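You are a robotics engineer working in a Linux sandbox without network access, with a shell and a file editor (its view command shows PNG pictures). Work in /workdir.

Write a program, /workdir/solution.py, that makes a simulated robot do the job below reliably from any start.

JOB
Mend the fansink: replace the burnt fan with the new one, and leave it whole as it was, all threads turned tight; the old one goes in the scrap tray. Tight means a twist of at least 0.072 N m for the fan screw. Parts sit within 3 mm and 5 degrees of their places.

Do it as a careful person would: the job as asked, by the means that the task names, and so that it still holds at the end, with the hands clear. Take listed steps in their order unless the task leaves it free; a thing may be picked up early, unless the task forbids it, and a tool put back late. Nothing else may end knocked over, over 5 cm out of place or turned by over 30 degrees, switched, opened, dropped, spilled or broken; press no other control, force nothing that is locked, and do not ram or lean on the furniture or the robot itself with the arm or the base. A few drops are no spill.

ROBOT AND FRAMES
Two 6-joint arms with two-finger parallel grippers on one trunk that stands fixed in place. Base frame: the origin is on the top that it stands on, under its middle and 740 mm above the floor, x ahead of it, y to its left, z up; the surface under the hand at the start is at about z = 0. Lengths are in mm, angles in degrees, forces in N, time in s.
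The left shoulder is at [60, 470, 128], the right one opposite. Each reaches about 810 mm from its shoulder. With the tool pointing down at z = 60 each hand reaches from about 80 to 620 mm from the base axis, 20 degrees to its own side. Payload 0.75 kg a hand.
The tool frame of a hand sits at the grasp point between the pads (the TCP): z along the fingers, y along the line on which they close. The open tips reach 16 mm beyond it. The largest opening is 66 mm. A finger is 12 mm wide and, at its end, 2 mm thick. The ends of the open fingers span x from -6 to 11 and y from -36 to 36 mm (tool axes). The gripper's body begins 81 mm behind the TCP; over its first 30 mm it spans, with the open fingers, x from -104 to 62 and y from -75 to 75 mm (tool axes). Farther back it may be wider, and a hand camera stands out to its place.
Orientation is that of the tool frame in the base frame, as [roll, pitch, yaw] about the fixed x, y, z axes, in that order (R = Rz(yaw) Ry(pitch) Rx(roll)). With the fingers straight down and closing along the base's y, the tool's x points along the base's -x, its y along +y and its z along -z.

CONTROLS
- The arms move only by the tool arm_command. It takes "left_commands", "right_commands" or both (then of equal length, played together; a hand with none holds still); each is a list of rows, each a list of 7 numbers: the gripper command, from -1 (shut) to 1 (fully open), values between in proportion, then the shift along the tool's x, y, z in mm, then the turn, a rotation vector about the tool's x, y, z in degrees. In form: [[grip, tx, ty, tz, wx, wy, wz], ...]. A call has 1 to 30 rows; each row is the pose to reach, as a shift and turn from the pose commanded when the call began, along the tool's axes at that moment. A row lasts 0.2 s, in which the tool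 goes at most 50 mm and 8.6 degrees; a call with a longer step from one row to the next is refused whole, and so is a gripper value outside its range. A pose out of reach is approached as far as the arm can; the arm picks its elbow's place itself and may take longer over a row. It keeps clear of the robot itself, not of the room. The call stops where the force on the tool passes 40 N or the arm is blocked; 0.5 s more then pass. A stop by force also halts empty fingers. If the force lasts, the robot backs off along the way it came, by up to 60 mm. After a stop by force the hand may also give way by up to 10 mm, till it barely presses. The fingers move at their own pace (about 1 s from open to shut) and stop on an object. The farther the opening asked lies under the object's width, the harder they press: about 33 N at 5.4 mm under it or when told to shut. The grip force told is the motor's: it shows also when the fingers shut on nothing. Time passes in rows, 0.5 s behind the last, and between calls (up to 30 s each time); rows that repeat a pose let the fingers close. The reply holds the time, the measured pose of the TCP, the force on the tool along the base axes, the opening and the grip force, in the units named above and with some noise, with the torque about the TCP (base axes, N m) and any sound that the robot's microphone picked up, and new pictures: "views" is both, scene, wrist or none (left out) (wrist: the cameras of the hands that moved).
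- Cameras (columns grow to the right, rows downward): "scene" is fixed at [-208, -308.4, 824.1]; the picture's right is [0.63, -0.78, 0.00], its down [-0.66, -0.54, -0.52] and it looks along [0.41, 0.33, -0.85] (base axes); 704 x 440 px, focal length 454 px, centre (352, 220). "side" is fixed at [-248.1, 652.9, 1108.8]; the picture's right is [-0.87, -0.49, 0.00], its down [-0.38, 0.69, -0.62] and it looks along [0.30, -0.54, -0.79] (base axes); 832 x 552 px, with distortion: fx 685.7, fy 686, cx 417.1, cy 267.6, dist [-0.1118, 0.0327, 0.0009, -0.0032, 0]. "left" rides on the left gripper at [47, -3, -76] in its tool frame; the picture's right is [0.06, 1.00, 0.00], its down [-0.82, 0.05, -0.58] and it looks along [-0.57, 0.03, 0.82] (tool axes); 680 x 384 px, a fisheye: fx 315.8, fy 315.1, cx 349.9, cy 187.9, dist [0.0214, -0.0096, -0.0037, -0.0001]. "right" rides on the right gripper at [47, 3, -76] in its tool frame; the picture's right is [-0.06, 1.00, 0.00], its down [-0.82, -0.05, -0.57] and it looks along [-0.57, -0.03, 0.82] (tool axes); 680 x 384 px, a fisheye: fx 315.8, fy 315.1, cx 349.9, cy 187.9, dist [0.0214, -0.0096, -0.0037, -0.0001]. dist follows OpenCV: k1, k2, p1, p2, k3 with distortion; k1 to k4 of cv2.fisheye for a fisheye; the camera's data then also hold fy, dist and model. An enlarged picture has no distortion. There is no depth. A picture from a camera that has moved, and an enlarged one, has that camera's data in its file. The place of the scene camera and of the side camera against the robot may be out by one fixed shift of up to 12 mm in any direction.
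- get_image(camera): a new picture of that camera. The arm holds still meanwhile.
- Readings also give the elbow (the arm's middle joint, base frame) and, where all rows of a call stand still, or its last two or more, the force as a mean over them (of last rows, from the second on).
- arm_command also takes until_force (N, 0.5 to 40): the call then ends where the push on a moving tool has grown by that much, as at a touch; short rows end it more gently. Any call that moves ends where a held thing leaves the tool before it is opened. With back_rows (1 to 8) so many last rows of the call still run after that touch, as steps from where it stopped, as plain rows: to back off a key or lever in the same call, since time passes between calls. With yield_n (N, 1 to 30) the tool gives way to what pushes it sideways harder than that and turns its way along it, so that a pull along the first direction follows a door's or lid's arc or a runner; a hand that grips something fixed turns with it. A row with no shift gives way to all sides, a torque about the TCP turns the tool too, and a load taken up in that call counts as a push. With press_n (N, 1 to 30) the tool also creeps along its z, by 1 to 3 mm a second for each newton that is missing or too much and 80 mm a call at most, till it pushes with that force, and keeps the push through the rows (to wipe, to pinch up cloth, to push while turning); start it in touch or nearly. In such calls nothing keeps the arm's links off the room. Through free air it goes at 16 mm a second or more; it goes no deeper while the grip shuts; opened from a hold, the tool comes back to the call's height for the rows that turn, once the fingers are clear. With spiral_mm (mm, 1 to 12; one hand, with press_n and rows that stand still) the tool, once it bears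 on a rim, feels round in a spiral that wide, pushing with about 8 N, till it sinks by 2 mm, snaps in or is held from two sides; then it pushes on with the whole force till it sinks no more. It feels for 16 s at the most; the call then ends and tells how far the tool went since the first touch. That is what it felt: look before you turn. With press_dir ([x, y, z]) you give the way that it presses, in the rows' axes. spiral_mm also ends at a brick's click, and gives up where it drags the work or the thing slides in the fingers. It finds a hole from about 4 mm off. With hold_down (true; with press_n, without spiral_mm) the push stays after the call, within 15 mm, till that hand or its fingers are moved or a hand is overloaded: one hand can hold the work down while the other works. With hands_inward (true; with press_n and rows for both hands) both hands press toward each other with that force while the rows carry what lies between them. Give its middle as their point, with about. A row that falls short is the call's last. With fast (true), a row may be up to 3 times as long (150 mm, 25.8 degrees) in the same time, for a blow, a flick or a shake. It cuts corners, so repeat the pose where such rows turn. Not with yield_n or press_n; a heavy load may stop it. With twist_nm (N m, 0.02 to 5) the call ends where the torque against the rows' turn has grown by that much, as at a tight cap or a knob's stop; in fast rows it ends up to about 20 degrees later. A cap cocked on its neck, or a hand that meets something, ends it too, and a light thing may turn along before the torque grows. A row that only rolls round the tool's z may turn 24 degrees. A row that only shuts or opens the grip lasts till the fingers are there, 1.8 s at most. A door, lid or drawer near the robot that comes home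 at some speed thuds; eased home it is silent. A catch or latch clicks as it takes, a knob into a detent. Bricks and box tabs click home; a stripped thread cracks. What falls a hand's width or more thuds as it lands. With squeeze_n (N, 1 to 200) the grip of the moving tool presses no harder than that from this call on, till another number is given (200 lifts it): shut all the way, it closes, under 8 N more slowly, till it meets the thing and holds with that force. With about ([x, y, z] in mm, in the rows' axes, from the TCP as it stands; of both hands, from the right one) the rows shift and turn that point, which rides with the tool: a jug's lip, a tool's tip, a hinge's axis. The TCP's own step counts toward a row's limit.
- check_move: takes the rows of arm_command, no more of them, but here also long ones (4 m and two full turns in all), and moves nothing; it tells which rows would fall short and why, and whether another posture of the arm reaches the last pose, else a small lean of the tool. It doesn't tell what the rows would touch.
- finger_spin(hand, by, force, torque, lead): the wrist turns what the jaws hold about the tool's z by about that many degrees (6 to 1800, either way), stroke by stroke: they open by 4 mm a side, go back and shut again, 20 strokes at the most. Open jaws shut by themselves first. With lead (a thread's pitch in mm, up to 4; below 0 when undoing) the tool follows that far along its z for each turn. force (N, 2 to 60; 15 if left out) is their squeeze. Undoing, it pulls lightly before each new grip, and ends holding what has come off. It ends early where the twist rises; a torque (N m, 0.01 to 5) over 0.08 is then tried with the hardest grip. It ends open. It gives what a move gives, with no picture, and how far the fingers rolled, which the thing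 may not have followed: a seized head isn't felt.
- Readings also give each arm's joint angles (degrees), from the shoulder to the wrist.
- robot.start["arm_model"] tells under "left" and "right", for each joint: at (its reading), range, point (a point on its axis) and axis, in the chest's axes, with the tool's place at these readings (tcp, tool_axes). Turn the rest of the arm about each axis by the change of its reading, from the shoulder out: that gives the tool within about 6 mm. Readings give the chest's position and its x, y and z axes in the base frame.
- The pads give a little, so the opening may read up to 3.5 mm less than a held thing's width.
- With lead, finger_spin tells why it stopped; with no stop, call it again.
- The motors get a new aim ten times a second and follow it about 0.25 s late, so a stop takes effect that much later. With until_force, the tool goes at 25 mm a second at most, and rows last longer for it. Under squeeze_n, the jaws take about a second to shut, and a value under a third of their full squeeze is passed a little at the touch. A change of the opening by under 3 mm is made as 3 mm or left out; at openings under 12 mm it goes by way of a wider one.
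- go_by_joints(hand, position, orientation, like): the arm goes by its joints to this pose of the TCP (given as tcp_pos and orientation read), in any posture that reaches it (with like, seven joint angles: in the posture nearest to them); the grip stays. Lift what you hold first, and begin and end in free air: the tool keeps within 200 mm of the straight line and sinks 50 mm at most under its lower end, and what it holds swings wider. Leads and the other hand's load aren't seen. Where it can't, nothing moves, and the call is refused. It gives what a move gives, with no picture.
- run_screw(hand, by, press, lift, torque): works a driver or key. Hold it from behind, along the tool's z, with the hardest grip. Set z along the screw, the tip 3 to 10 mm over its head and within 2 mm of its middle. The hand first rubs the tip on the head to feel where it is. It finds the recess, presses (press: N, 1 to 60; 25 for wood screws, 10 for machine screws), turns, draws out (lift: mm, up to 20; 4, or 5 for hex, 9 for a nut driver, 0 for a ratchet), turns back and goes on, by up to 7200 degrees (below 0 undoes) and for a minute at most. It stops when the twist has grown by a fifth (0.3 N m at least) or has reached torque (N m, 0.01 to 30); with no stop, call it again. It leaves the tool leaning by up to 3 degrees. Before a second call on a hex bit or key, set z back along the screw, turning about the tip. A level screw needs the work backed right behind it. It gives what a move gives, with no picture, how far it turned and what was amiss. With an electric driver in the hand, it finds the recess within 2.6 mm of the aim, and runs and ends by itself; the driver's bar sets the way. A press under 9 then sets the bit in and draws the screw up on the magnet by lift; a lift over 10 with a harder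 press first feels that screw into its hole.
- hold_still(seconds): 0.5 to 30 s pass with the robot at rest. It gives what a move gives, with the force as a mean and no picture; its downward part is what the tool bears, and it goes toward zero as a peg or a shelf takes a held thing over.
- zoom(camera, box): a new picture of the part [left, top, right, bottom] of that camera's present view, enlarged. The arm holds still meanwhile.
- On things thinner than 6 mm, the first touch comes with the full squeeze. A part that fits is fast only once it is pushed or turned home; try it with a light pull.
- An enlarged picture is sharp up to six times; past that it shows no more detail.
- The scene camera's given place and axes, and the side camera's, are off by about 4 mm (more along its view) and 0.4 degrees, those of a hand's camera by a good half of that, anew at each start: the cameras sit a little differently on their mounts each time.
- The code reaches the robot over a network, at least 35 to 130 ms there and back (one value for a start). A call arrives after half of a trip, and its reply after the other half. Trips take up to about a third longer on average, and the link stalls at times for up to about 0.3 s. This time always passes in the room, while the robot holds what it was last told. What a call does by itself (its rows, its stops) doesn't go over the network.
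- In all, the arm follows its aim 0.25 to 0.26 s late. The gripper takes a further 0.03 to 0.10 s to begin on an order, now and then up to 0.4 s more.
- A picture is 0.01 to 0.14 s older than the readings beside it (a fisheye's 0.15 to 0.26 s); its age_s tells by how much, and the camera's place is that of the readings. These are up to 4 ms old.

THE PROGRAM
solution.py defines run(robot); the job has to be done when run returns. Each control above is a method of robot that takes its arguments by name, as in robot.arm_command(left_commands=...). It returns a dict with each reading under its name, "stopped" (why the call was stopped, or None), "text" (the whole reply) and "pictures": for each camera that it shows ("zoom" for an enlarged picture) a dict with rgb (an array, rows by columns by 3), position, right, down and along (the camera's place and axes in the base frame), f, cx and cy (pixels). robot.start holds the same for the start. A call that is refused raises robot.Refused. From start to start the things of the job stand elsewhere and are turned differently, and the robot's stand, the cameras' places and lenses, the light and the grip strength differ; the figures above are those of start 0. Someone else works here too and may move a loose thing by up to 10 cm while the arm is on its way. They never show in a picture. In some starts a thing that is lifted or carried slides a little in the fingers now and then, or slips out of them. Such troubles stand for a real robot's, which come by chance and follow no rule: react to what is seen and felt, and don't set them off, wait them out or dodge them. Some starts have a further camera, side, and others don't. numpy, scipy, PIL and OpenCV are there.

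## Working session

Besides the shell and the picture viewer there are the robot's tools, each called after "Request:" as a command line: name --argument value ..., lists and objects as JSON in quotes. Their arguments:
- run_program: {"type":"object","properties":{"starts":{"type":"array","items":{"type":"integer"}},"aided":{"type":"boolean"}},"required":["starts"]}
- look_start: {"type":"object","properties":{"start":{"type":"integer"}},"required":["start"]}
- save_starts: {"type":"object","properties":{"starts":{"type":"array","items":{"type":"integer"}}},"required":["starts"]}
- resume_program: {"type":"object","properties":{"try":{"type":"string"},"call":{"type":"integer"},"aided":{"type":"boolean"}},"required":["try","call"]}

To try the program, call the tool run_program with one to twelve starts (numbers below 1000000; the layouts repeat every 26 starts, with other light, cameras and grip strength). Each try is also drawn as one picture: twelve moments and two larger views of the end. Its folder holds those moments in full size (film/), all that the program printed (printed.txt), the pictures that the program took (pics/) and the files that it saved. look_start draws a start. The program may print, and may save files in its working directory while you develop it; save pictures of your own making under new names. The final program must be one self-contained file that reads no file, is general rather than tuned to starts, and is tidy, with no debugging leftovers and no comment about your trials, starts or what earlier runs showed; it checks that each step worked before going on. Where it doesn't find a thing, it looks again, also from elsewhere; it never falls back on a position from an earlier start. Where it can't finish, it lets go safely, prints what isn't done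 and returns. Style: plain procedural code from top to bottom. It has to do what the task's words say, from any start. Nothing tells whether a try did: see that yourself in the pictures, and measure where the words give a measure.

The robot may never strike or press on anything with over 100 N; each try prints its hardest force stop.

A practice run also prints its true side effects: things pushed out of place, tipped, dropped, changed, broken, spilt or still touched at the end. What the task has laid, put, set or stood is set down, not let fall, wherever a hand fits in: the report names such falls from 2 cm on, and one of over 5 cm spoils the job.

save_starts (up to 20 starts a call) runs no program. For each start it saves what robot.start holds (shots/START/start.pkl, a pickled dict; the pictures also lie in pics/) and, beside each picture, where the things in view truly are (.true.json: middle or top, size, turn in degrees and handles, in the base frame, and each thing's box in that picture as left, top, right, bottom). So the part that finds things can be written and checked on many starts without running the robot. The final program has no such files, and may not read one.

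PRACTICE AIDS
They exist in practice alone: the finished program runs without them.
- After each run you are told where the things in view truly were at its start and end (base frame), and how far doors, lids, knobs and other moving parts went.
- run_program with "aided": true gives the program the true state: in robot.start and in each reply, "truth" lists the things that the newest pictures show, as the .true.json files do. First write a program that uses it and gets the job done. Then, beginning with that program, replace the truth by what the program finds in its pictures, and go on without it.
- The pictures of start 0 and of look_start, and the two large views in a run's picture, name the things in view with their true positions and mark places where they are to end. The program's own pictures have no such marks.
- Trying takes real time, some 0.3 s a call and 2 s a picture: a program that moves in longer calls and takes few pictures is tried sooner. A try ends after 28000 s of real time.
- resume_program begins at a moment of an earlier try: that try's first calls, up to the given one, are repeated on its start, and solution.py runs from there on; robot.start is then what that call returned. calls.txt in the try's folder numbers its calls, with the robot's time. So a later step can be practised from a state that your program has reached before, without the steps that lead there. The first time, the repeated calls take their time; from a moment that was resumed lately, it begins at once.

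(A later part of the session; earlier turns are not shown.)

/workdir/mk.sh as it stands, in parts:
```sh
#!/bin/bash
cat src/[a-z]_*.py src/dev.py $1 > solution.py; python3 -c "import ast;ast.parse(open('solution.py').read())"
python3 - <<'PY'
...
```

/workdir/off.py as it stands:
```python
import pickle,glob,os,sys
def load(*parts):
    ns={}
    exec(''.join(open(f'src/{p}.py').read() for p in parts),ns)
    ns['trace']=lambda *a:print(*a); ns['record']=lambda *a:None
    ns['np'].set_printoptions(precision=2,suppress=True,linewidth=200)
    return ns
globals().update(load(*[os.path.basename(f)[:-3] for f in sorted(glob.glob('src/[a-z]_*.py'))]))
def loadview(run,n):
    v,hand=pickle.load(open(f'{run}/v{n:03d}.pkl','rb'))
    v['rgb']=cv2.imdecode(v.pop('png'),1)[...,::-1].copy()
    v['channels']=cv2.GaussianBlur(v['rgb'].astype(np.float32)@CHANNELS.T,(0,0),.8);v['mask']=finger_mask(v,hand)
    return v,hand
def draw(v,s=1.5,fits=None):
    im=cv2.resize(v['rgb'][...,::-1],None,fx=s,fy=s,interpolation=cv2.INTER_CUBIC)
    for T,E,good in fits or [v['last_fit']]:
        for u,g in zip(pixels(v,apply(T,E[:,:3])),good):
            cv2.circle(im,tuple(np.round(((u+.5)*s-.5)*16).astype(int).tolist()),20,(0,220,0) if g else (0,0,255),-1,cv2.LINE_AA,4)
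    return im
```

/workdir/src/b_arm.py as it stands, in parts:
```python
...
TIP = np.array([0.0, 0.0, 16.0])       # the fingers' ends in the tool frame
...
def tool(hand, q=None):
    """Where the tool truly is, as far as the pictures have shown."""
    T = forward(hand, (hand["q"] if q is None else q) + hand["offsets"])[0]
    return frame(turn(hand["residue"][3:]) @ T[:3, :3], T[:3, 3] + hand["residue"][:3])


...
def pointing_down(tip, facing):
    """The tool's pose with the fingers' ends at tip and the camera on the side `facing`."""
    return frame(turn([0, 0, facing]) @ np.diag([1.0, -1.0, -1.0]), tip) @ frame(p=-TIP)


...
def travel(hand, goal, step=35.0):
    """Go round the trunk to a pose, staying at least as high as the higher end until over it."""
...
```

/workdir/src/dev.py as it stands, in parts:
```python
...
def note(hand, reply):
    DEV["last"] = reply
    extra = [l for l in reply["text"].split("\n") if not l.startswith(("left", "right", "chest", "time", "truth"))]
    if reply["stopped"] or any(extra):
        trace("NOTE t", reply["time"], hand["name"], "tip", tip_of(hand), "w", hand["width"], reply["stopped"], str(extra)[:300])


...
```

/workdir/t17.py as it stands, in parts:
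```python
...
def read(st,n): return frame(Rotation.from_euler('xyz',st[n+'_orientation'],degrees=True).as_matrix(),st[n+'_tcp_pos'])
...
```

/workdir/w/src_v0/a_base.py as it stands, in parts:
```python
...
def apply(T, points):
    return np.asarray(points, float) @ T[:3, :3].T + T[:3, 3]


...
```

```bash
cd /workdir && tail -8 runs/020_start2/calls.txt | cut -c1-400; for s in 0 4 7 8 9 11 12 16 17; do grep -A3 "seek scrap" runs/020_start$s/log.txt | grep look | head -1; done; grep -h NOTE runs/020_start*/log.txt | cut -c1-330
```

```text
139 215.1 s hold_still
140 215.2 s zoom
141 218.7 s arm_command
142 219.8 s hold_still
143 219.8 s zoom
144 223.8 s arm_command
145 224.9 s hold_still
146 225.0 s zoom
look 16 t 231.8 left tip [107.42 -41.63  89.82] facing -179.87 w 65.9
look 17 t 252.0 left tip [110.53  11.08  88.19] facing 179.86 w 65.9
look 16 t 234.8 left tip [102.43   7.98  88.53] facing -179.84 w 65.9
look 16 t 222.4 left tip [97.28  0.67 89.38] facing 179.8 w 66.0
look 16 t 244.2 left tip [111.92  -5.84  92.47] facing 179.67 w 66.0
look 16 t 242.7 left tip [103.36   0.23  94.59] facing -176.11 w 66.1
look 16 t 220.8 left tip [114.61   6.35  92.14] facing 177.05 w 66.0
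look 16 t 222.5 left tip [109.27 -13.16  94.72] facing -176.1 w 66.0
look 16 t 249.9 left tip [109.39  -0.52  91.52] facing 179.74 w 65.9
NOTE t 1.7 left tip [393.46 159.85 313.12] w 65.9 stopped in row 3 (left hand): the force on the tool passed its limit at 40 N (the readings are from after the stop); the commanded pose is now the measured one ['stops so far: 1, the hardest at 40 N', 'stopped in row 3 (left hand): the force on the tool passed its limit at 40 N (
NOTE t 3.1 right tip [ 379.5  -168.62  312.9 ] w 65.9 None ['stops so far: 1, the hardest at 40 N']
NOTE t 5.7 left tip [115.5  221.74 304.4 ] w 65.9 None ['stops so far: 1, the hardest at 40 N']
NOTE t 9.7 right tip [ 117.79 -221.62  301.51] w 65.9 None ['stops so far: 1, the hardest at 40 N']
NOTE t 14.6 right tip [113.28   1.42 114.6 ] w 65.9 None ['stops so far: 1, the hardest at 40 N']
NOTE t 17.9 right tip [112.76  -0.41 111.15] w 16.6 None ['stops so far: 1, the hardest at 40 N']
NOTE t 20.9 right tip [134.46 -26.7   90.2 ] w 16.6 None ['stops so far: 1, the hardest at 40 N']
NOTE t 23.2 right tip [133.16 -28.84  87.39] w 16.6 None ['stops so far: 1, the hardest at 40 N']
NOTE t 24.0 right tip [133.06 -29.16  86.99] w 16.6 None ['stops so far: 1, the hardest at 40 N']
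NOTE t 24.8 right tip [132.12 -27.54  83.51] w 16.6 None ['stops so far: 1, the hardest at 40 N']
NOTE t 25.6 right tip [132.12 -27.36  81.81] w 16.6 None ['stops so far: 1, the hardest at 40 N']
NOTE t 26.5 right tip [132.91 -26.78  79.42] w 16.6 None ['stops so far: 1, the hardest at 40 N']
NOTE t 27.5 right tip [133.33 -26.6   75.53] w 16.6 None ['stops so far: 1, the hardest at 40 N']
NOTE t 28.3 right tip [133.47 -25.21  74.53] w 16.6 None ['stops so far: 1, the hardest at 40 N']
NOTE t 29.1 right tip [132.57 -26.36  72.23] w 16.6 None ['stops so far: 1, the hardest at 40 N']
NOTE t 29.9 right tip [132.74 -26.47  71.83] w 16.6 None ['stops so far: 1, the hardest at 40 N']
NOTE t 30.7 right tip [133.14 -27.68  69.93] w 16.6 None ['stops so far: 1, the hardest at 40 N']
NOTE t 31.5 right tip [133.17 -27.48  70.03] w 16.6 None ['stops so far: 1, the hardest at 40 N']
NOTE t 32.3 right tip [133.17 -27.45  70.23] w 16.6 None ['stops so far: 1, the hardest at 40 N']
NOTE t 35.3 right tip [132.97 -27.26  70.83] w 7.6 None ['stops so far: 1, the hardest at 40 N']
NOTE t 36.9 right tip [132.87 -27.34  70.93] w 15.5 None ['stops so far: 1, the hardest at 40 N']
NOTE t 41.1 right tip [132.97 -27.45  71.43] w 7.6 None ['stops so far: 1, the hardest at 40 N']
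NOTE t 43.9 right tip [133.39 -27.88  71.43] w 16.6 None ['stops so far: 1, the hardest at 40 N']
NOTE t 44.7 right tip [132.02 -27.69  70.23] w 16.6 None ['stops so far: 1, the hardest at 40 N']
NOTE t 45.5 right tip [132.45 -27.59  70.33] w 16.6 None ['stops so far: 1, the hardest at 40 N']
NOTE t 46.4 right tip [133.25 -27.41  70.63] w 16.6 None ['stops so far: 1, the hardest at 40 N']
NOTE t 49.2 right tip [133.23 -27.88  71.62] w 7.6 None ['stops so far: 1, the hardest at 40 N']
NOTE t 52.0 right tip [133.54 -27.79  72.02] w 15.8 None ['stops so far: 1, the hardest at 40 N']
NOTE t 52.8 right tip [133.54 -27.47  72.02] w 15.8 None ['stops so far: 1, the hardest at 40 N']
NOTE t 53.8 right tip [132.97 -26.69  70.53] w 15.8 None ['stops so far: 1, the hardest at 40 N']
NOTE t 54.6 right tip [132.97 -28.1   70.53] w 15.8 None ['stops so far: 1, the hardest at 40 N']
NOTE t 55.4 right tip [133.09 -28.1   70.63] w 15.8 None ['stops so far: 1, the hardest at 40 N']
NOTE t 56.2 right tip [133.24 -26.41  71.73] w 15.8 None ['stops so far: 1, the hardest at 40 N']
NOTE t 59.0 right tip [133.35 -28.21  72.32] w 7.6 None ['stops so far: 1, the hardest at 40 N']
NOTE t 61.8 right tip [133.21 -26.39  72.43] w 16.6 None ['stops so far: 1, the hardest at 40 N']
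NOTE t 62.6 right tip [133.22 -26.33  70.64] w 16.6 None ['stops so far: 1, the hardest at 40 N']
NOTE t 63.4 right tip [132.63 -28.37  70.62] w 16.6 None ['stops so far: 1, the hardest at 40 N']
NOTE t 64.2 right tip [132.76 -27.32  71.23] w 16.6 None ['stops so far: 1, the hardest at 40 N']
NOTE t 67.0 right tip [132.76 -26.86  72.33] w 7.6 None ['stops so far: 1, the hardest at 40 N']
NOTE t 69.8 right tip [132.67 -26.33  72.83] w 16.6 None ['stops so far: 1, the hardest at 40 N']
NOTE t 70.7 right tip [133.2  -26.46  72.83] w 16.6 None ['stops so far: 1, the hardest at 40 N']
NOTE t 71.5 right tip [133.22 -26.56  72.63] w 16.6 None ['stops so far: 1, the hardest at 40 N']
NOTE t 72.3 right tip [132.9  -26.78  72.13] w 16.6 None ['stops so far: 1, the hardest at 40 N']
NOTE t 75.1 right tip [132.95 -27.19  72.63] w 7.6 None ['stops so far: 1, the hardest at 40 N']
NOTE t 77.9 right tip [132.44 -26.66  72.82] w 15.5 None ['stops so far: 1, the hardest at 40 N']
NOTE t 78.7 right tip [132.44 -26.53  72.82] w 15.5 None ['stops so far: 1, the hardest at 40 N']
NOTE t 79.5 right tip [132.87 -26.56  72.83] w 15.5 None ['stops so far: 1, the hardest at 40 N']
NOTE t 80.3 right tip [132.87 -26.56  72.73] w 15.5 None ['stops so far: 1, the hardest at 40 N']
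NOTE t 81.1 right tip [132.87 -26.56  72.53] w 15.5 None ['stops so far: 1, the hardest at 40 N']
NOTE t 83.9 right tip [133.02 -27.39  72.82] w 7.6 None ['stops so far: 1, the hardest at 40 N']
NOTE t 86.7 right tip [133.07 -27.    73.32] w 16.6 None ['stops so far: 1, the hardest at 40 N']
NOTE t 87.5 right tip [133.17 -25.59  73.03] w 16.6 None ['stops so far: 1, the hardest at 40 N']
NOTE t 88.4 right tip [132.79 -26.76  72.43] w 16.6 None ['stops so far: 1, the hardest at 40 N']
NOTE t 91.2 right tip [132.71 -27.06  72.63] w 7.9 None ['stops so far: 1, the hardest at 40 N']
NOTE t 94.0 right tip [132.05 -27.18  72.33] w 15.8 None ['stops so far: 1, the hardest at 40 N']
NOTE t 96.8 right tip [132.56 -27.49  72.73] w 7.9 None ['stops so far: 1, the hardest at 40 N']
NOTE t 99.6 right tip [132.99 -28.57  72.43] w 15.8 None ['stops so far: 1, the hardest at 40 N']
NOTE t 100.4 right tip [133.05 -27.1   71.23] w 15.8 None ['stops so far: 1, the hardest at 40 N']
NOTE t 101.2 right tip [133.4  -27.68  71.93] w 15.8 None ['stops so far: 1, the hardest at 40 N']
NOTE t 102.0 right tip [133.3  -27.57  72.03] w 15.8 None ['stops so far: 1, the hardest at 40 N']
NOTE t 104.8 right tip [132.96 -27.77  72.23] w 7.9 None ['stops so far: 1, the hardest at 40 N']
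NOTE t 107.6 right tip [132.47 -27.99  72.32] w 15.8 None ['stops so far: 1, the hardest at 40 N']
NOTE t 108.4 right tip [132.41 -26.4   72.43] w 15.8 None ['stops so far: 1, the hardest at 40 N']
NOTE t 109.2 right tip [133.01 -26.51  72.23] w 15.8 None ['stops so far: 1, the hardest at 40 N']
NOTE t 112.1 right tip [133.09 -27.75  72.53] w 7.9 None ['stops so far: 1, the hardest at 40 N']
NOTE t 114.9 right tip [133.09 -28.1   72.53] w 15.8 None ['stops so far: 1, the hardest at 40 N']
NOTE t 119.0 right tip [132.89 -29.07  86.75] w 15.8 None ['stops so far: 1, the hardest at 40 N']
NOTE t 120.2 right tip [132.79 -28.86  87.15] w 15.8 None ['stops so far: 1, the hardest at 40 N']
NOTE t 125.6 right tip [83.95 22.4  84.05] w 15.8 None ['stops so far: 1, the hardest at 40 N']
NOTE t 127.7 right tip [84.23 22.79 82.31] w 15.8 None ['stops so far: 1, the hardest at 40 N']
NOTE t 128.6 right tip [85.14 23.85 79.82] w 15.8 None ['stops so far: 1, the hardest at 40 N']
NOTE t 129.4 right tip [85.54 25.03 78.53] w 15.8 None ['stops so far: 1, the hardest at 40 N']
NOTE t 130.2 right tip [85.2  23.07 76.32] w 15.8 None ['stops so far: 1, the hardest at 40 N']
NOTE t 131.0 right tip [85.4  23.64 74.62] w 15.8 None ['stops so far: 1, the hardest at 40 N']
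NOTE t 131.8 right tip [86.16 23.78 70.83] w 15.8 None ['stops so far: 1, the hardest at 40 N']
NOTE t 134.4 right tip [85.84 23.78 70.73] w 15.8 None ['stops so far: 1, the hardest at 40 N']
NOTE t 136.3 right tip [85.35 23.79 70.73] w 7.6 None ['stops so far: 1, the hardest at 40 N']
NOTE t 137.7 right tip [85.36 23.79 70.83] w 16.6 None ['stops so far: 1, the hardest at 40 N']
NOTE t 141.6 right tip [85.68 22.92 70.92] w 16.6 None ['stops so far: 1, the hardest at 40 N']
NOTE t 144.4 right tip [85.01 23.77 71.53] w 7.6 None ['stops so far: 1, the hardest at 40 N']
NOTE t 145.8 right tip [85.01 23.8  71.63] w 15.5 None ['stops so far: 1, the hardest at 40 N']
NOTE t 148.4 right tip [85.44 23.34 71.83] w 15.5 None ['stops so far: 1, the hardest at 40 N']
NOTE t 151.2 right tip [84.95 23.25 72.53] w 7.6 None ['stops so far: 1, the hardest at 40 N']
NOTE t 152.7 right tip [85.06 23.24 72.63] w 15.5 None ['stops so far: 1, the hardest at 40 N']
NOTE t 155.3 right tip [85.17 23.22 72.83] w 15.5 None ['stops so far: 1, the hardest at 40 N']
NOTE t 156.1 right tip [84.94 24.3  72.73] w 15.5 None ['stops so far: 1, the hardest at 40 N']
NOTE t 156.9 right tip [85.42 24.61 72.63] w 15.5 None ['stops so far: 1, the hardest at 40 N']
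NOTE t 157.7 right tip [85.38 22.85 69.92] w 15.5 None ['stops so far: 1, the hardest at 40 N']
NOTE t 158.5 right tip [85.23 23.87 70.33] w 15.5 None ['stops so far: 1, the hardest at 40 N']
NOTE t 159.3 right tip [85.   23.37 70.92] w 15.5 None ['stops so far: 1, the hardest at 40 N']
NOTE t 162.2 right tip [84.89 23.3  71.13] w 7.6 None ['stops so far: 1, the hardest at 40 N']
NOTE t 163.7 right tip [84.9  21.99 71.12] w 15.8 None ['stops so far: 1, the hardest at 40 N']
NOTE t 166.3 right tip [84.72 21.87 71.32] w 15.8 None ['stops so far: 1, the hardest at 40 N']
NOTE t 167.1 right tip [85.05 22.85 71.92] w 15.8 None ['stops so far: 1, the hardest at 40 N']
NOTE t 167.9 right tip [85.68 25.41 72.14] w 15.8 None ['stops so far: 1, the hardest at 40 N']
NOTE t 168.7 right tip [85.83 24.87 72.14] w 15.8 None ['stops so far: 1, the hardest at 40 N']
NOTE t 169.5 right tip [85.62 22.08 71.92] w 15.8 None ['stops so far: 1, the hardest at 40 N']
NOTE t 170.3 right tip [85.57 24.68 70.94] w 15.8 None ['stops so far: 1, the hardest at 40 N']
NOTE t 173.1 right tip [85.34 22.79 71.53] w 7.9 None ['stops so far: 1, the hardest at 40 N']
NOTE t 174.5 right tip [85.34 22.79 71.53] w 15.8 None ['stops so far: 1, the hardest at 40 N']
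NOTE t 177.1 right tip [84.93 22.58 71.62] w 15.8 None ['stops so far: 1, the hardest at 40 N']
NOTE t 177.9 right tip [84.96 24.29 71.34] w 15.8 None ['stops so far: 1, the hardest at 40 N']
NOTE t 178.8 right tip [84.88 23.75 71.33] w 15.8 None ['stops so far: 1, the hardest at 40 N']
NOTE t 181.6 right tip [84.85 23.66 71.82] w 7.6 None ['stops so far: 1, the hardest at 40 N']
NOTE t 183.0 right tip [84.85 23.66 71.82] w 15.8 None ['stops so far: 1, the hardest at 40 N']
NOTE t 185.6 right tip [84.78 23.45 72.32] w 15.8 None ['stops so far: 1, the hardest at 40 N']
NOTE t 188.4 right tip [84.87 23.13 72.92] w 7.6 None ['stops so far: 1, the hardest at 40 N']
NOTE t 189.8 right tip [84.77 23.23 73.22] w 16.6 None ['stops so far: 1, the hardest at 40 N']
NOTE t 192.4 right tip [84.56 23.12 73.52] w 16.6 None ['stops so far: 1, the hardest at 40 N']
NOTE t 193.2 right tip [84.68 23.22 73.52] w 16.6 None ['stops so far: 1, the hardest at 40 N']
NOTE t 194.0 right tip [85.37 23.48 72.12] w 16.6 None ['stops so far: 1, the hardest at 40 N']
NOTE t 196.8 right tip [85.26 23.07 72.52] w 7.9 None ['stops so far: 1, the hardest at 40 N']
NOTE t 198.2 right tip [85.37 23.17 72.62] w 15.8 None ['stops so far: 1, the hardest at 40 N']
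NOTE t 200.8 right tip [85.37 23.88 73.12] w 15.8 None ['stops so far: 1, the hardest at 40 N']
NOTE t 201.7 right tip [86.58 24.97 73.14] w 15.8 None ['stops so far: 1, the hardest at 40 N']
NOTE t 202.5 right tip [84.82 24.03 72.53] w 15.8 None ['stops so far: 1, the hardest at 40 N']
NOTE t 205.3 right tip [84.83 23.61 72.83] w 7.9 None ['stops so far: 1, the hardest at 40 N']
NOTE t 206.5 right tip [84.81 23.6  72.92] w 15.8 None ['stops so far: 1, the hardest at 40 N']
NOTE t 209.1 right tip [84.92 22.95 72.82] w 15.8 None ['stops so far: 1, the hardest at 40 N']
NOTE t 209.9 right tip [85.82 23.06 72.72] w 15.8 None ['stops so far: 1, the hardest at 40 N']
NOTE t 210.7 right tip [85.95 25.22 72.64] w 15.8 None ['stops so far: 1, the hardest at 40 N']
NOTE t 211.5 right tip [85.74 24.07 71.73] w 15.8 None ['stops so far: 1, the hardest at 40 N']
NOTE t 214.5 right tip [84.92 23.23 72.03] w 7.9 None ['stops so far: 1, the hardest at 40 N']
NOTE t 216.4 right tip [84.93 21.92 72.62] w 15.8 None ['stops so far: 1, the hardest at 40 N']
NOTE t 219.2 right tip [84.71 22.22 73.22] w 15.8 None ['stops so far: 1, the hardest at 40 N']
NOTE t 220.0 right tip [84.92 22.75 73.22] w 15.8 None ['stops so far: 1, the hardest at 40 N']
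NOTE t 220.8 right tip [85.66 24.5  71.93] w 15.8 None ['stops so far: 1, the hardest at 40 N']
NOTE t 223.7 right tip [85.44 24.22 73.13] w 7.9 None ['stops so far: 1, the hardest at 40 N']
NOTE t 225.6 right tip [85.37 25.31 73.24] w 15.8 None ['stops so far: 1, the hardest at 40 N']
NOTE t 229.7 right tip [85.36 25.58 87.21] w 15.8 None ['stops so far: 1, the hardest at 40 N']
NOTE t 231.1 right tip [ 85.07  25.02 128.67] w 15.8 None ['stops so far: 1, the hardest at 40 N']
NOTE t 235.9 right tip [ 117.52 -271.06  253.31] w 15.8 None ['stops so far: 1, the hardest at 40 N']
NOTE t 239.1 left tip [119.03  26.56 124.1 ] w 65.9 None ['stops so far: 1, the hardest at 40 N']
NOTE t 243.8 left tip [118.41 222.16 302.39] w 65.9 None ['stops so far: 1, the hardest at 40 N']
NOTE t 249.9 left tip [109.39  -1.03  93.02] w 65.9 None ['stops so far: 1, the hardest at 40 N']
NOTE t 252.6 left tip [108.63   0.58  91.44] w 65.9 None ['stops so far: 1, the hardest at 40 N']
NOTE t 253.6 left tip [112.93  -2.69  78.74] w 65.9 None ['stops so far: 1, the hardest at 40 N']
NOTE t 255.7 left tip [113.    -1.53  73.58] w 65.9 None ['stops so far: 1, the hardest at 40 N']
NOTE t 256.5 left tip [111.53  -0.37  73.94] w 65.9 None ['stops so far: 1, the hardest at 40 N']
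NOTE t 257.4 left tip [110.95  -1.62  75.95] w 65.9 None ['stops so far: 1, the hardest at 40 N']
NOTE t 258.2 left tip [111.33  -2.7   76.27] w 65.9 None ['stops so far: 1, the hardest at 40 N']
NOTE t 259.0 left tip [111.54  -1.57  72.99] w 65.9 None ['stops so far: 1, the hardest at 40 N']
NOTE t 259.8 left tip [111.46  -0.74  70.51] w 65.9 None ['stops so far: 1, the hardest at 40 N']
NOTE t 260.6 left tip [111.67  -1.7   67.88] w 65.9 None ['stops so far: 1, the hardest at 40 N']
< truncated lines 162-285 >
...0.    -2.59 100.14] w 59.0 None ['stops so far: 1, the hardest at 40 N']
NOTE t 430.8 left tip [111.11  -1.95 100.03] w 59.0 None ['stops so far: 1, the hardest at 40 N']
NOTE t 432.9 left tip [111.07  -2.77  99.66] w 59.0 None ['stops so far: 1, the hardest at 40 N']
NOTE t 433.8 left tip [110.69  -1.58  98.22] w 59.0 None ['stops so far: 1, the hardest at 40 N']
NOTE t 434.6 left tip [111.32  -1.62  96.05] w 59.0 None ['stops so far: 1, the hardest at 40 N']
NOTE t 435.4 left tip [110.95  -2.    94.19] w 59.0 None ['stops so far: 1, the hardest at 40 N']
NOTE t 436.3 left tip [110.76  -3.46  91.36] w 59.0 None ['stops so far: 1, the hardest at 40 N']
NOTE t 437.1 left tip [110.86  -3.13  90.58] w 59.0 None ['stops so far: 1, the hardest at 40 N']
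NOTE t 437.9 left tip [110.88  -2.    85.7 ] w 59.0 None ['stops so far: 1, the hardest at 40 N']
NOTE t 438.7 left tip [111.09  -2.47  83.32] w 59.0 None ['stops so far: 1, the hardest at 40 N']
NOTE t 439.6 left tip [111.19  -2.37  81.32] w 59.0 None ['stops so far: 1, the hardest at 40 N']
NOTE t 440.4 left tip [111.1   -2.14  79.54] w 59.0 None ['stops so far: 1, the hardest at 40 N']
NOTE t 441.2 left tip [111.11  -2.17  77.62] w 59.0 None ['stops so far: 1, the hardest at 40 N']
NOTE t 442.0 left tip [111.07  -2.06  75.32] w 59.0 None ['stops so far: 1, the hardest at 40 N']
NOTE t 442.8 left tip [110.56  -2.34  71.47] w 59.0 None ['stops so far: 1, the hardest at 40 N']
NOTE t 443.6 left tip [110.72  -2.19  69.52] w 59.0 None ['stops so far: 1, the hardest at 40 N']
NOTE t 444.4 left tip [110.86  -2.58  69.01] w 59.0 None ['stops so far: 1, the hardest at 40 N']
NOTE t 445.3 left tip [111.11  -2.18  67.5 ] w 59.0 None ['stops so far: 1, the hardest at 40 N']
NOTE t 446.1 left tip [111.51  -2.14  65.76] w 59.0 None ['stops so far: 1, the hardest at 40 N']
NOTE t 448.8 left tip [111.61  -2.34  65.16] w 65.9 None ['stops so far: 1, the hardest at 40 N']
NOTE t 449.7 left tip [111.59  -1.9   68.92] w 65.9 None ['stops so far: 1, the hardest at 40 N']
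NOTE t 450.5 left tip [111.53  -2.19  74.36] w 65.9 None ['stops so far: 1, the hardest at 40 N']
NOTE t 451.7 left tip [111.52  -1.71  97.74] w 65.9 None ['stops so far: 1, the hardest at 40 N']
NOTE t 452.6 left tip [109.5   -2.56 107.04] w 65.9 None ['stops so far: 1, the hardest at 40 N']
NOTE t 455.0 left tip [108.79  -2.58 128.03] w 65.9 None ['stops so far: 1, the hardest at 40 N']
NOTE t 458.4 left tip [119.38 271.22 254.01] w 65.9 None ['stops so far: 1, the hardest at 40 N']
NOTE t 462.3 right tip [109.58  -0.61 109.18] w 65.9 None ['stops so far: 1, the hardest at 40 N']
NOTE t 465.5 right tip [109.38  -0.92 107.43] w 16.2 None ['stops so far: 1, the hardest at 40 N']
NOTE t 468.5 right tip [132.78 -26.41  82.64] w 16.2 None ['stops so far: 1, the hardest at 40 N']
NOTE t 470.7 right tip [132.98 -28.55  80.22] w 16.2 None ['stops so far: 1, the hardest at 40 N']
NOTE t 471.5 right tip [133.33 -28.42  78.42] w 16.2 None ['stops so far: 1, the hardest at 40 N']
NOTE t 472.3 right tip [133.45 -27.51  75.94] w 16.2 None ['stops so far: 1, the hardest at 40 N']
NOTE t 473.1 right tip [132.93 -27.88  73.44] w 16.2 None ['stops so far: 1, the hardest at 40 N']
NOTE t 473.9 right tip [132.94 -27.8   71.64] w 16.2 None ['stops so far: 1, the hardest at 40 N']
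NOTE t 476.3 right tip [132.78 -28.96  71.44] w 16.2 None ['stops so far: 1, the hardest at 40 N']
NOTE t 477.1 right tip [133.62 -28.25  72.24] w 16.2 None ['stops so far: 1, the hardest at 40 N']
NOTE t 477.9 right tip [133.63 -28.15  72.44] w 16.2 None ['stops so far: 1, the hardest at 40 N']
NOTE t 478.7 right tip [133.24 -27.91  72.44] w 16.2 None ['stops so far: 1, the hardest at 40 N']
NOTE t 481.4 right tip [132.87 -27.39  72.25] w 7.9 None ['stops so far: 1, the hardest at 40 N']
NOTE t 482.8 right tip [132.77 -27.72  72.35] w 15.8 None ['stops so far: 1, the hardest at 40 N']
NOTE t 485.2 right tip [132.06 -29.2   72.83] w 15.8 None ['stops so far: 1, the hardest at 40 N']
NOTE t 486.0 right tip [132.6  -28.05  71.44] w 15.8 None ['stops so far: 1, the hardest at 40 N']
NOTE t 486.8 right tip [133.45 -28.18  71.44] w 15.8 None ['stops so far: 1, the hardest at 40 N']
NOTE t 489.4 right tip [132.95 -27.23  71.25] w 7.9 None ['stops so far: 1, the hardest at 40 N']
NOTE t 490.8 right tip [133.06 -26.47  71.45] w 15.8 None ['stops so far: 1, the hardest at 40 N']
NOTE t 493.2 right tip [133.34 -26.68  71.85] w 15.8 None ['stops so far: 1, the hardest at 40 N']
NOTE t 494.0 right tip [133.02 -27.33  71.84] w 15.8 None ['stops so far: 1, the hardest at 40 N']
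NOTE t 496.6 right tip [132.82 -27.43  71.84] w 7.9 None ['stops so far: 1, the hardest at 40 N']
NOTE t 498.0 right tip [132.82 -26.78  71.85] w 15.8 None ['stops so far: 1, the hardest at 40 N']
NOTE t 500.5 right tip [133.12 -27.2   71.55] w 15.8 None ['stops so far: 1, the hardest at 40 N']
NOTE t 503.1 right tip [133.02 -27.54  71.54] w 7.9 None ['stops so far: 1, the hardest at 40 N']
NOTE t 504.5 right tip [133.02 -26.88  71.55] w 15.8 None ['stops so far: 1, the hardest at 40 N']
NOTE t 506.9 right tip [133.56 -26.89  71.55] w 15.8 None ['stops so far: 1, the hardest at 40 N']
NOTE t 507.8 right tip [133.33 -27.18  71.65] w 15.8 None ['stops so far: 1, the hardest at 40 N']
NOTE t 510.4 right tip [133.25 -27.11  71.65] w 7.9 None ['stops so far: 1, the hardest at 40 N']
NOTE t 511.8 right tip [132.92 -27.86  71.64] w 15.8 None ['stops so far: 1, the hardest at 40 N']
NOTE t 514.2 right tip [133.43 -27.74  72.04] w 15.8 None ['stops so far: 1, the hardest at 40 N']
NOTE t 516.8 right tip [132.96 -26.15  71.85] w 7.6 None ['stops so far: 1, the hardest at 40 N']
NOTE t 518.2 right tip [132.73 -26.47  71.95] w 16.6 None ['stops so far: 1, the hardest at 40 N']
NOTE t 520.6 right tip [132.19 -27.2   72.34] w 16.6 None ['stops so far: 1, the hardest at 40 N']
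NOTE t 521.4 right tip [133.   -26.99  72.24] w 16.6 None ['stops so far: 1, the hardest at 40 N']
NOTE t 522.2 right tip [133.03 -27.1   71.75] w 16.6 None ['stops so far: 1, the hardest at 40 N']
NOTE t 524.8 right tip [132.82 -27.43  71.35] w 7.6 None ['stops so far: 1, the hardest at 40 N']
NOTE t 526.2 right tip [132.42 -27.42  71.44] w 15.5 None ['stops so far: 1, the hardest at 40 N']
NOTE t 529.0 right tip [132.39 -28.24  71.64] w 15.5 None ['stops so far: 1, the hardest at 40 N']
NOTE t 531.5 right tip [132.85 -27.3   71.85] w 7.6 None ['stops so far: 1, the hardest at 40 N']
NOTE t 533.0 right tip [132.85 -27.3   71.75] w 15.5 None ['stops so far: 1, the hardest at 40 N']
NOTE t 535.4 right tip [133.88 -28.16  71.55] w 15.5 None ['stops so far: 1, the hardest at 40 N']
NOTE t 536.2 right tip [132.79 -27.84  71.55] w 15.5 None ['stops so far: 1, the hardest at 40 N']
NOTE t 538.8 right tip [132.7  -27.41  71.45] w 7.6 None ['stops so far: 1, the hardest at 40 N']
NOTE t 540.2 right tip [132.53 -26.54  71.36] w 15.5 None ['stops so far: 1, the hardest at 40 N']
NOTE t 545.5 right tip [132.14 -26.09  71.74] w 15.5 None ['stops so far: 1, the hardest at 40 N']
NOTE t 546.3 right tip [132.49 -27.59  71.73] w 15.5 None ['stops so far: 1, the hardest at 40 N']
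NOTE t 547.1 right tip [133.39 -27.34  70.44] w 15.5 None ['stops so far: 1, the hardest at 40 N']
NOTE t 548.0 right tip [131.64 -29.06  70.32] w 15.5 None ['stops so far: 1, the hardest at 40 N']
NOTE t 548.8 right tip [132.11 -28.41  70.43] w 15.5 None ['stops so far: 1, the hardest at 40 N']
NOTE t 550.4 right tip [132.51 -27.56  70.93] w 7.6 None ['stops so far: 1, the hardest at 40 N']
NOTE t 552.0 right tip [132.64 -26.27  71.24] w 16.6 None ['stops so far: 1, the hardest at 40 N']
NOTE t 554.8 right tip [133.   -26.07  71.44] w 16.6 None ['stops so far: 1, the hardest at 40 N']
NOTE t 555.6 right tip [132.38 -26.28  71.44] w 16.6 None ['stops so far: 1, the hardest at 40 N']
NOTE t 556.4 right tip [132.04 -28.09  71.43] w 16.6 None ['stops so far: 1, the hardest at 40 N']
NOTE t 558.1 right tip [132.43 -28.41  70.93] w 7.6 None ['stops so far: 1, the hardest at 40 N']
NOTE t 559.5 right tip [132.13 -28.5   71.03] w 15.5 None ['stops so far: 1, the hardest at 40 N']
NOTE t 562.2 right tip [132.16 -28.07  71.23] w 15.5 None ['stops so far: 1, the hardest at 40 N']
NOTE t 563.8 right tip [132.56 -27.85  71.23] w 7.6 None ['stops so far: 1, the hardest at 40 N']
NOTE t 565.2 right tip [132.47 -26.79  71.34] w 16.2 None ['stops so far: 1, the hardest at 40 N']
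NOTE t 568.0 right tip [132.7  -25.82  71.44] w 16.2 None ['stops so far: 1, the hardest at 40 N']
NOTE t 568.8 right tip [132.38 -27.2   70.94] w 16.2 None ['stops so far: 1, the hardest at 40 N']
NOTE t 570.4 right tip [132.59 -27.09  71.14] w 7.6 None ['stops so far: 1, the hardest at 40 N']
NOTE t 571.8 right tip [132.49 -26.43  71.04] w 15.8 None ['stops so far: 1, the hardest at 40 N']
NOTE t 577.1 right tip [132.33 -27.79  87.25] w 15.8 None ['stops so far: 1, the hardest at 40 N']
NOTE t 578.3 right tip [132.57 -26.83  87.85] w 15.8 None ['stops so far: 1, the hardest at 40 N']
NOTE t 583.8 right tip [84.69 22.92 84.02] w 15.8 None ['stops so far: 1, the hardest at 40 N']
NOTE t 586.0 right tip [84.73 23.01 81.22] w 15.8 None ['stops so far: 1, the hardest at 40 N']
NOTE t 586.8 right tip [85.63 23.37 78.33] w 15.8 None ['stops so far: 1, the hardest at 40 N']
NOTE t 587.6 right tip [85.3  23.47 74.63] w 15.8 None ['stops so far: 1, the hardest at 40 N']
NOTE t 588.4 right tip [85.51 23.92 73.53] w 15.8 None ['stops so far: 1, the hardest at 40 N']
NOTE t 589.2 right tip [85.51 23.82 73.33] w 15.8 None ['stops so far: 1, the hardest at 40 N']
NOTE t 590.0 right tip [85.54 23.72 73.34] w 15.8 None ['stops so far: 1, the hardest at 40 N']
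NOTE t 590.9 right tip [84.44 23.82 73.14] w 15.8 None ['stops so far: 1, the hardest at 40 N']
NOTE t 591.7 right tip [85.31 22.54 72.13] w 15.8 None ['stops so far: 1, the hardest at 40 N']
NOTE t 594.3 right tip [84.21 23.19 72.23] w 7.9 None ['stops so far: 1, the hardest at 40 N']
NOTE t 596.9 right tip [84.67 24.19 72.14] w 15.8 None ['stops so far: 1, the hardest at 40 N']
NOTE t 597.7 right tip [84.66 23.97 72.14] w 15.8 None ['stops so far: 1, the hardest at 40 N']
NOTE t 598.5 right tip [85.23 22.04 70.73] w 15.8 None ['stops so far: 1, the hardest at 40 N']
NOTE t 599.3 right tip [84.69 23.21 72.23] w 15.8 None ['stops so far: 1, the hardest at 40 N']
NOTE t 602.0 right tip [85.31 22.97 72.23] w 7.9 None ['stops so far: 1, the hardest at 40 N']
NOTE t 604.6 right tip [85.6  22.04 72.23] w 15.8 None ['stops so far: 1, the hardest at 40 N']
NOTE t 605.4 right tip [85.86 23.54 72.24] w 15.8 None ['stops so far: 1, the hardest at 40 N']
NOTE t 608.0 right tip [85.33 23.4  72.13] w 7.9 None ['stops so far: 1, the hardest at 40 N']
NOTE t 610.6 right tip [85.74 22.99 72.13] w 15.8 None ['stops so far: 1, the hardest at 40 N']
NOTE t 613.2 right tip [84.81 22.67 72.33] w 7.9 None ['stops so far: 1, the hardest at 40 N']
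NOTE t 615.9 right tip [84.81 22.81 72.53] w 15.8 None ['stops so far: 1, the hardest at 40 N']
NOTE t 618.7 right tip [84.91 22.67 72.43] w 7.6 None ['stops so far: 1, the hardest at 40 N']
NOTE t 621.3 right tip [84.99 21.49 73.02] w 16.6 None ['stops so far: 1, the hardest at 40 N']
NOTE t 622.1 right tip [85.25 24.64 72.95] w 16.6 None ['stops so far: 1, the hardest at 40 N']
NOTE t 622.9 right tip [85.22 23.2  71.63] w 16.6 None ['stops so far: 1, the hardest at 40 N']
NOTE t 625.5 right tip [84.82 23.11 71.63] w 7.6 None ['stops so far: 1, the hardest at 40 N']
NOTE t 628.1 right tip [84.9  22.25 70.73] w 15.8 None ['stops so far: 1, the hardest at 40 N']
NOTE t 628.9 right tip [84.83 23.54 72.44] w 15.8 None ['stops so far: 1, the hardest at 40 N']
NOTE t 629.7 right tip [85.27 24.31 72.45] w 15.8 None ['stops so far: 1, the hardest at 40 N']
NOTE t 630.5 right tip [85.61 23.75 71.84] w 15.8 None ['stops so far: 1, the hardest at 40 N']
NOTE t 633.1 right tip [85.39 22.69 71.33] w 7.6 None ['stops so far: 1, the hardest at 40 N']
NOTE t 635.7 right tip [86.2  22.05 70.53] w 15.5 None ['stops so far: 1, the hardest at 40 N']
NOTE t 636.5 right tip [86.2  22.05 70.53] w 15.5 None ['stops so far: 1, the hardest at 40 N']
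NOTE t 637.4 right tip [86.22 23.01 70.84] w 15.5 None ['stops so far: 1, the hardest at 40 N']
NOTE t 638.1 right tip [86.02 23.14 70.94] w 15.5 None ['stops so far: 1, the hardest at 40 N']
NOTE t 640.8 right tip [84.73 22.95 70.94] w 7.6 None ['stops so far: 1, the hardest at 40 N']
NOTE t 643.4 right tip [83.92 23.08 70.94] w 15.5 None ['stops so far: 1, the hardest at 40 N']
NOTE t 644.2 right tip [84.71 22.76 70.84] w 15.5 None ['stops so far: 1, the hardest at 40 N']
NOTE t 646.8 right tip [84.91 22.41 70.83] w 7.6 None ['stops so far: 1, the hardest at 40 N']
NOTE t 649.4 right tip [84.38 22.44 70.63] w 15.5 None ['stops so far: 1, the hardest at 40 N']
NOTE t 654.9 right tip [84.48 22.46 70.64] w 7.6 None ['stops so far: 1, the hardest at 40 N']
NOTE t 656.5 right tip [84.05 22.02 71.03] w 16.6 None ['stops so far: 1, the hardest at 40 N']
NOTE t 658.6 right tip [85.65 21.88 71.03] w 16.6 None ['stops so far: 1, the hardest at 40 N']
NOTE t 659.4 right tip [84.77 22.63 71.83] w 16.6 None ['stops so far: 1, the hardest at 40 N']
NOTE t 660.4 right tip [84.99 23.81 71.54] w 16.6 None ['stops so far: 1, the hardest at 40 N']
NOTE t 661.2 right tip [84.76 22.4  70.13] w 16.6 None ['stops so far: 1, the hardest at 40 N']
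NOTE t 662.0 right tip [85.41 22.06 70.13] w 16.6 None ['stops so far: 1, the hardest at 40 N']
NOTE t 663.1 right tip [84.73 23.24 71.94] w 16.6 None ['stops so far: 1, the hardest at 40 N']
NOTE t 664.7 right tip [84.93 23.78 72.04] w 7.6 None ['stops so far: 1, the hardest at 40 N']
NOTE t 666.4 right tip [85.11 23.99 71.94] w 15.5 None ['stops so far: 1, the hardest at 40 N']
NOTE t 668.5 right tip [84.92 22.83 70.34] w 15.5 None ['stops so far: 1, the hardest at 40 N']
NOTE t 669.3 right tip [84.71 22.2  70.14] w 15.5 None ['stops so far: 1, the hardest at 40 N']
NOTE t 670.1 right tip [84.26 22.44 70.23] w 15.5 None ['stops so far: 1, the hardest at 40 N']
NOTE t 670.9 right tip [85.03 22.53 70.53] w 15.5 None ['stops so far: 1, the hardest at 40 N']
NOTE t 672.5 right tip [84.45 22.01 70.83] w 7.6 None ['stops so far: 1, the hardest at 40 N']
NOTE t 674.2 right tip [84.42 22.01 70.93] w 16.6 None ['stops so far: 1, the hardest at 40 N']
NOTE t 677.1 right tip [83.93 21.59 71.12] w 7.6 None ['stops so far: 1, the hardest at 40 N']
NOTE t 678.5 right tip [83.54 21.7  71.23] w 16.6 None ['stops so far: 1, the hardest at 40 N']
NOTE t 683.8 right tip [83.19 19.76 87.37] w 16.6 None ['stops so far: 1, the hardest at 40 N']
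NOTE t 687.2 right tip [110.62   0.25 110.85] w 16.6 None ['stops so far: 1, the hardest at 40 N']
NOTE t 689.6 right tip [110.69  -1.44 128.74] w 16.6 None ['stops so far: 1, the hardest at 40 N']
NOTE t 692.9 right tip [ 120.74 -270.46  254.01] w 16.6 None ['stops so far: 1, the hardest at 40 N']
```

```bash
cd /workdir && python3 - <<'E'
s=open('src/dev.py').read()
s=s.replace('''not l.startswith(("left", "right", "chest", "time", "truth"))]''','''not l.startswith(("left_", "right_", "chest", "time", "truth", "stops so far"))]''')
open('src/dev.py','w').write(s)
E
cat > t32.py <<'E'
from off import *
import off
for run in ('runs/020_start2','runs/020_start13','runs/020_start4'):
    v,h=loadview(run,15 if run[-1]!='4' else 16); jig=pickle.load(open(run+'/s1.pkl','rb'))[2]
    ns=travel.__globals__
    def fol(hand,path,**o):
        print(len(path))
        for q in path[-9:]: print('  ',q,apply(tool(hand,q),TIP))
    ns['follow']=fol
    travel(h,pointing_down(apply(jig,(0,0,95)),180))
E
python3 t32.py; head -8 runs/020_start17/log.txt | cut -c1-420; python3 - <<'E'
import pickle
d=pickle.load(open('/workdir/shots/17/start.pkl','rb'))
for k in d:
    if k.startswith(('left','right')): print(k,d[k])
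E
```

```text
14
   [ 78.76  15.39  51.77   2.42 113.15  82.74] [129.95  51.72 302.2 ]
   [ 80.92  23.85  38.4    2.39 118.39  85.  ] [117.66  23.31 302.2 ]
   [ 82.83  37.87  13.61   2.4  129.48  87.02] [105.05  -1.4  299.13]
   [ 82.83  26.67  41.5    2.38 112.8   86.99] [105.1   -2.01 265.1 ]
   [ 82.83  23.59  53.35   2.38 104.02  86.98] [105.16  -2.63 231.08]
   [82.83 22.3  61.99  2.38 96.68 86.97] [105.21  -3.25 197.06]
   [82.83 22.1  68.8   2.38 90.06 86.96] [105.26  -3.86 163.04]
   [82.83 22.74 74.32  2.38 83.91 86.95] [105.31  -4.48 129.02]
   [82.83 24.07 78.8   2.38 78.1  86.95] [105.37  -5.09  95.  ]
13
   [ 79.64  16.7   50.46   1.48 113.86  78.98] [133.58  70.32 300.67]
   [ 81.28  24.97  37.26   1.55 118.94  80.55] [125.49  42.77 300.67]
   [ 82.75  40.73   8.75   1.65 131.84  81.97] [116.9   18.98 297.53]
   [ 82.75  56.9  -18.68   1.67 143.11  82.  ] [116.98  18.35 263.78]
   [ 82.75  65.49 -30.45   1.68 146.29  82.01] [117.06  17.73 230.02]
   [ 82.75  72.68 -39.02   1.68 147.67  82.02] [117.15  17.11 196.27]
   [ 82.75  79.17 -45.79   1.68 147.95  82.02] [117.23  16.48 162.51]
   [ 82.75  85.2  -51.27   1.68 147.4   82.01] [117.31  15.86 128.76]
   [ 82.75  90.91 -55.72   1.68 146.15  82.01] [117.39  15.23  95.  ]
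13
   [ 79.93  17.2   49.2    1.67 112.91  77.11] [128.57  62.2  301.74]
   [ 81.89  25.45  35.93   1.62 118.08  79.08] [118.44  35.08 301.74]
   [ 83.64  30.81  28.3    1.58 120.43  80.83] [107.14  17.36 293.9 ]
   [ 83.64  25.26  44.83   1.57 109.46  80.81] [107.34  15.79 260.75]
   [ 83.64  23.01  55.04   1.57 101.51  80.8 ] [107.53  14.23 227.6 ]
   [83.64 22.18 62.75  1.57 94.64 80.79] [107.73  12.66 194.45]
   [83.64 22.3  68.91  1.57 88.38 80.78] [107.92  11.09 161.3 ]
   [83.64 23.17 73.9   1.57 82.53 80.78] [108.11   9.53 128.15]
   [83.64 24.67 77.93  1.57 77.01 80.77] [108.31   7.96  95.  ]
NOTE t 1.7 left tip [393.46 159.85 313.12] w 65.9 stopped in row 3 (left hand): the force on the tool passed its limit at 40 N (the readings are from after the stop); the commanded pose is now the measured one ['stops so far: 1, the hardest at 40 N', 'stopped in row 3 (left hand): the force on the tool passed its limit at 40 N (the readings are from after the stop); the commanded pose is now the measured one']
NOTE t 3.1 right tip [ 379.5  -168.62  312.9 ] w 65.9 None ['stops so far: 1, the hardest at 40 N']
NOTE t 5.7 left tip [115.5  221.74 304.4 ] w 65.9 None ['stops so far: 1, the hardest at 40 N']
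look 1 t 5.7 left tip [115.6  221.84 303.6 ] facing 179.9 w 65.9
mount left 1.0 [ 45.78  -4.4  -71.59] [-1.15 -1.35  4.34 -0.05  0.01 -0.01]
NOTE t 9.7 right tip [ 117.79 -221.62  301.51] w 65.9 None ['stops so far: 1, the hardest at 40 N']
look 2 t 9.7 right tip [ 117.79 -221.72  301.11] facing 179.9 w 65.9
mount right 1.0 [ 44.9   -0.2  -71.42] [-2.83 -2.89  5.2  -0.01 -0.05  0.18]
left_tcp_pos [382.5, 169.7, 256.2]
left_orientation [179.3, -0.6, 179.9]
left_contact_force [0.0, 0.4, 1.0]
left_wrist_torque [0.03, 0.05, 0.01]
left_gripper_width 65.9
left_gripper_force 0.1
left_joint angles [43.0, 18.2, 0.0, 60.0, -0.1, 102.8, 42.8]
left_elbow [170.0, 367.9, 394.0]
right_tcp_pos [383.9, -163.6, 214.3]
right_orientation [-179.2, -0.6, -179.9]
right_contact_force [-0.1, -0.2, -0.1]
right_wrist_torque [0.02, 0.01, 0.02]
right_gripper_width 65.9
right_gripper_force 0.1
right_joint angles [43.4, 18.1, 0.0, 68.1, -0.1, 94.7, 43.3]
right_elbow [168.9, -366.9, 395.2]
```

View /workdir/runs/020_start17/film.png

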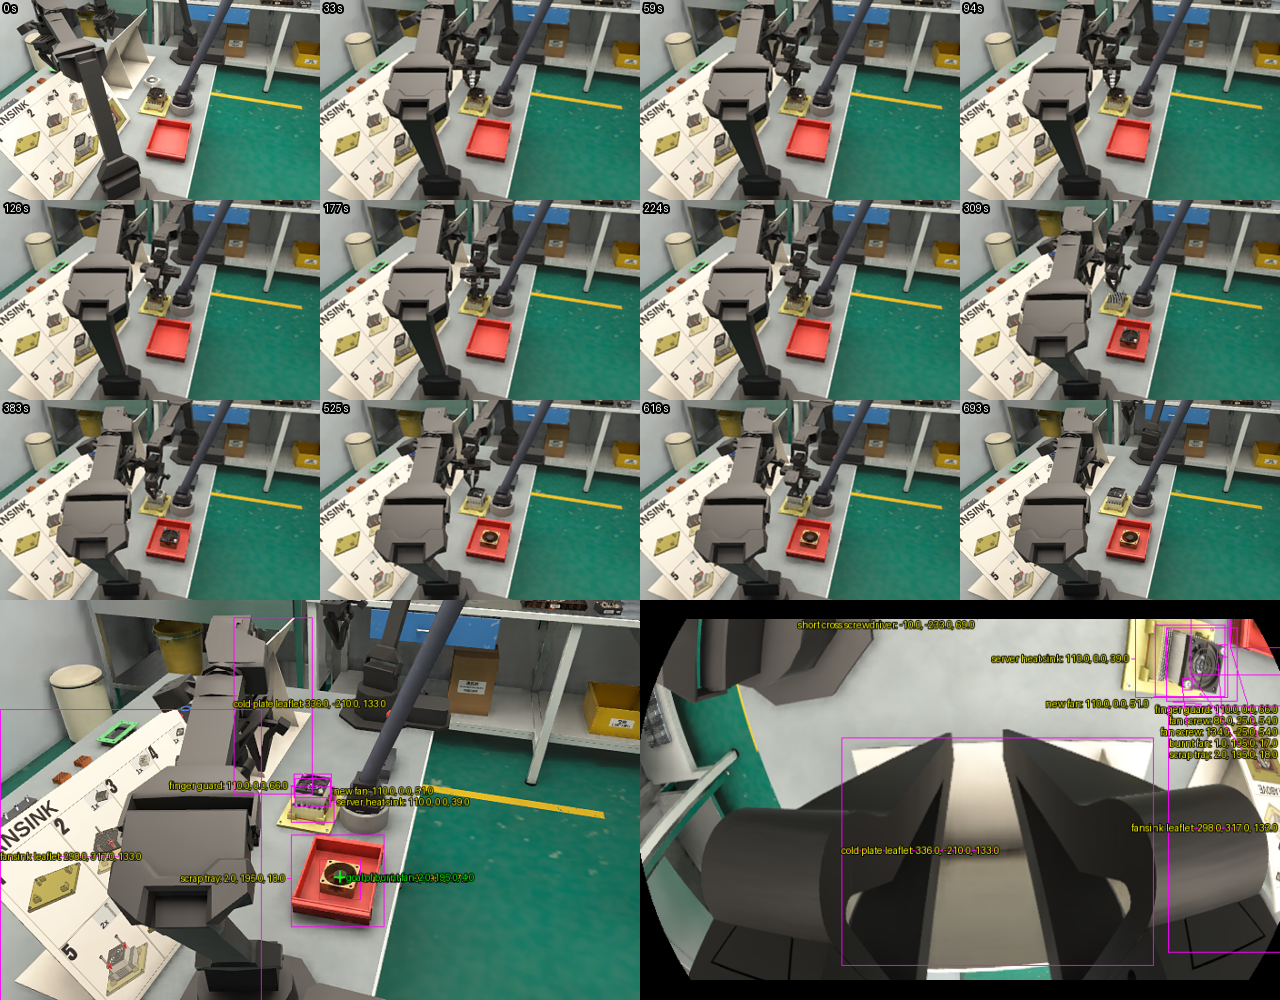

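```bash
cd /workdir && ls runs | head -30; ls runs/001_start0/pics runs/002_start0/pics 2>/dev/null | grep -i png | head -40; ls w | head -60
```

```text
003_start8
004_start8
005_start8
006_start8
007_start8
008_start1
008_start2
008_start8
009_start4
010_start8
011_start8
012_start8
013_start8
014_start8
015_start8
016_start8
017_start8
018_start8
019_start0
019_start1
019_start2
019_start3
019_start4
019_start6
020_start0
020_start10
020_start11
020_start12
020_start13
020_start16
T0.pkl
T1.pkl
a.png
c.png
cams.py
heads.pkl
m1.png
m2.png
src_v0
st.py
```

```bash
cd /workdir && ls runs/003_start8/pics | grep png | head -20; ls runs/004_start8/pics | grep png | head -20; ls pics | head; grep -n "leaflet" x*.py e*.py | head
```

```text
000_left.png
000_right.png
000_scene.png
000_side.png
001_zoom.png
000_left.png
000_right.png
000_scene.png
000_side.png
001_zoom.png
002_zoom.png
003_zoom.png
004_zoom.png
005_zoom.png
006_zoom.png
007_zoom.png
```

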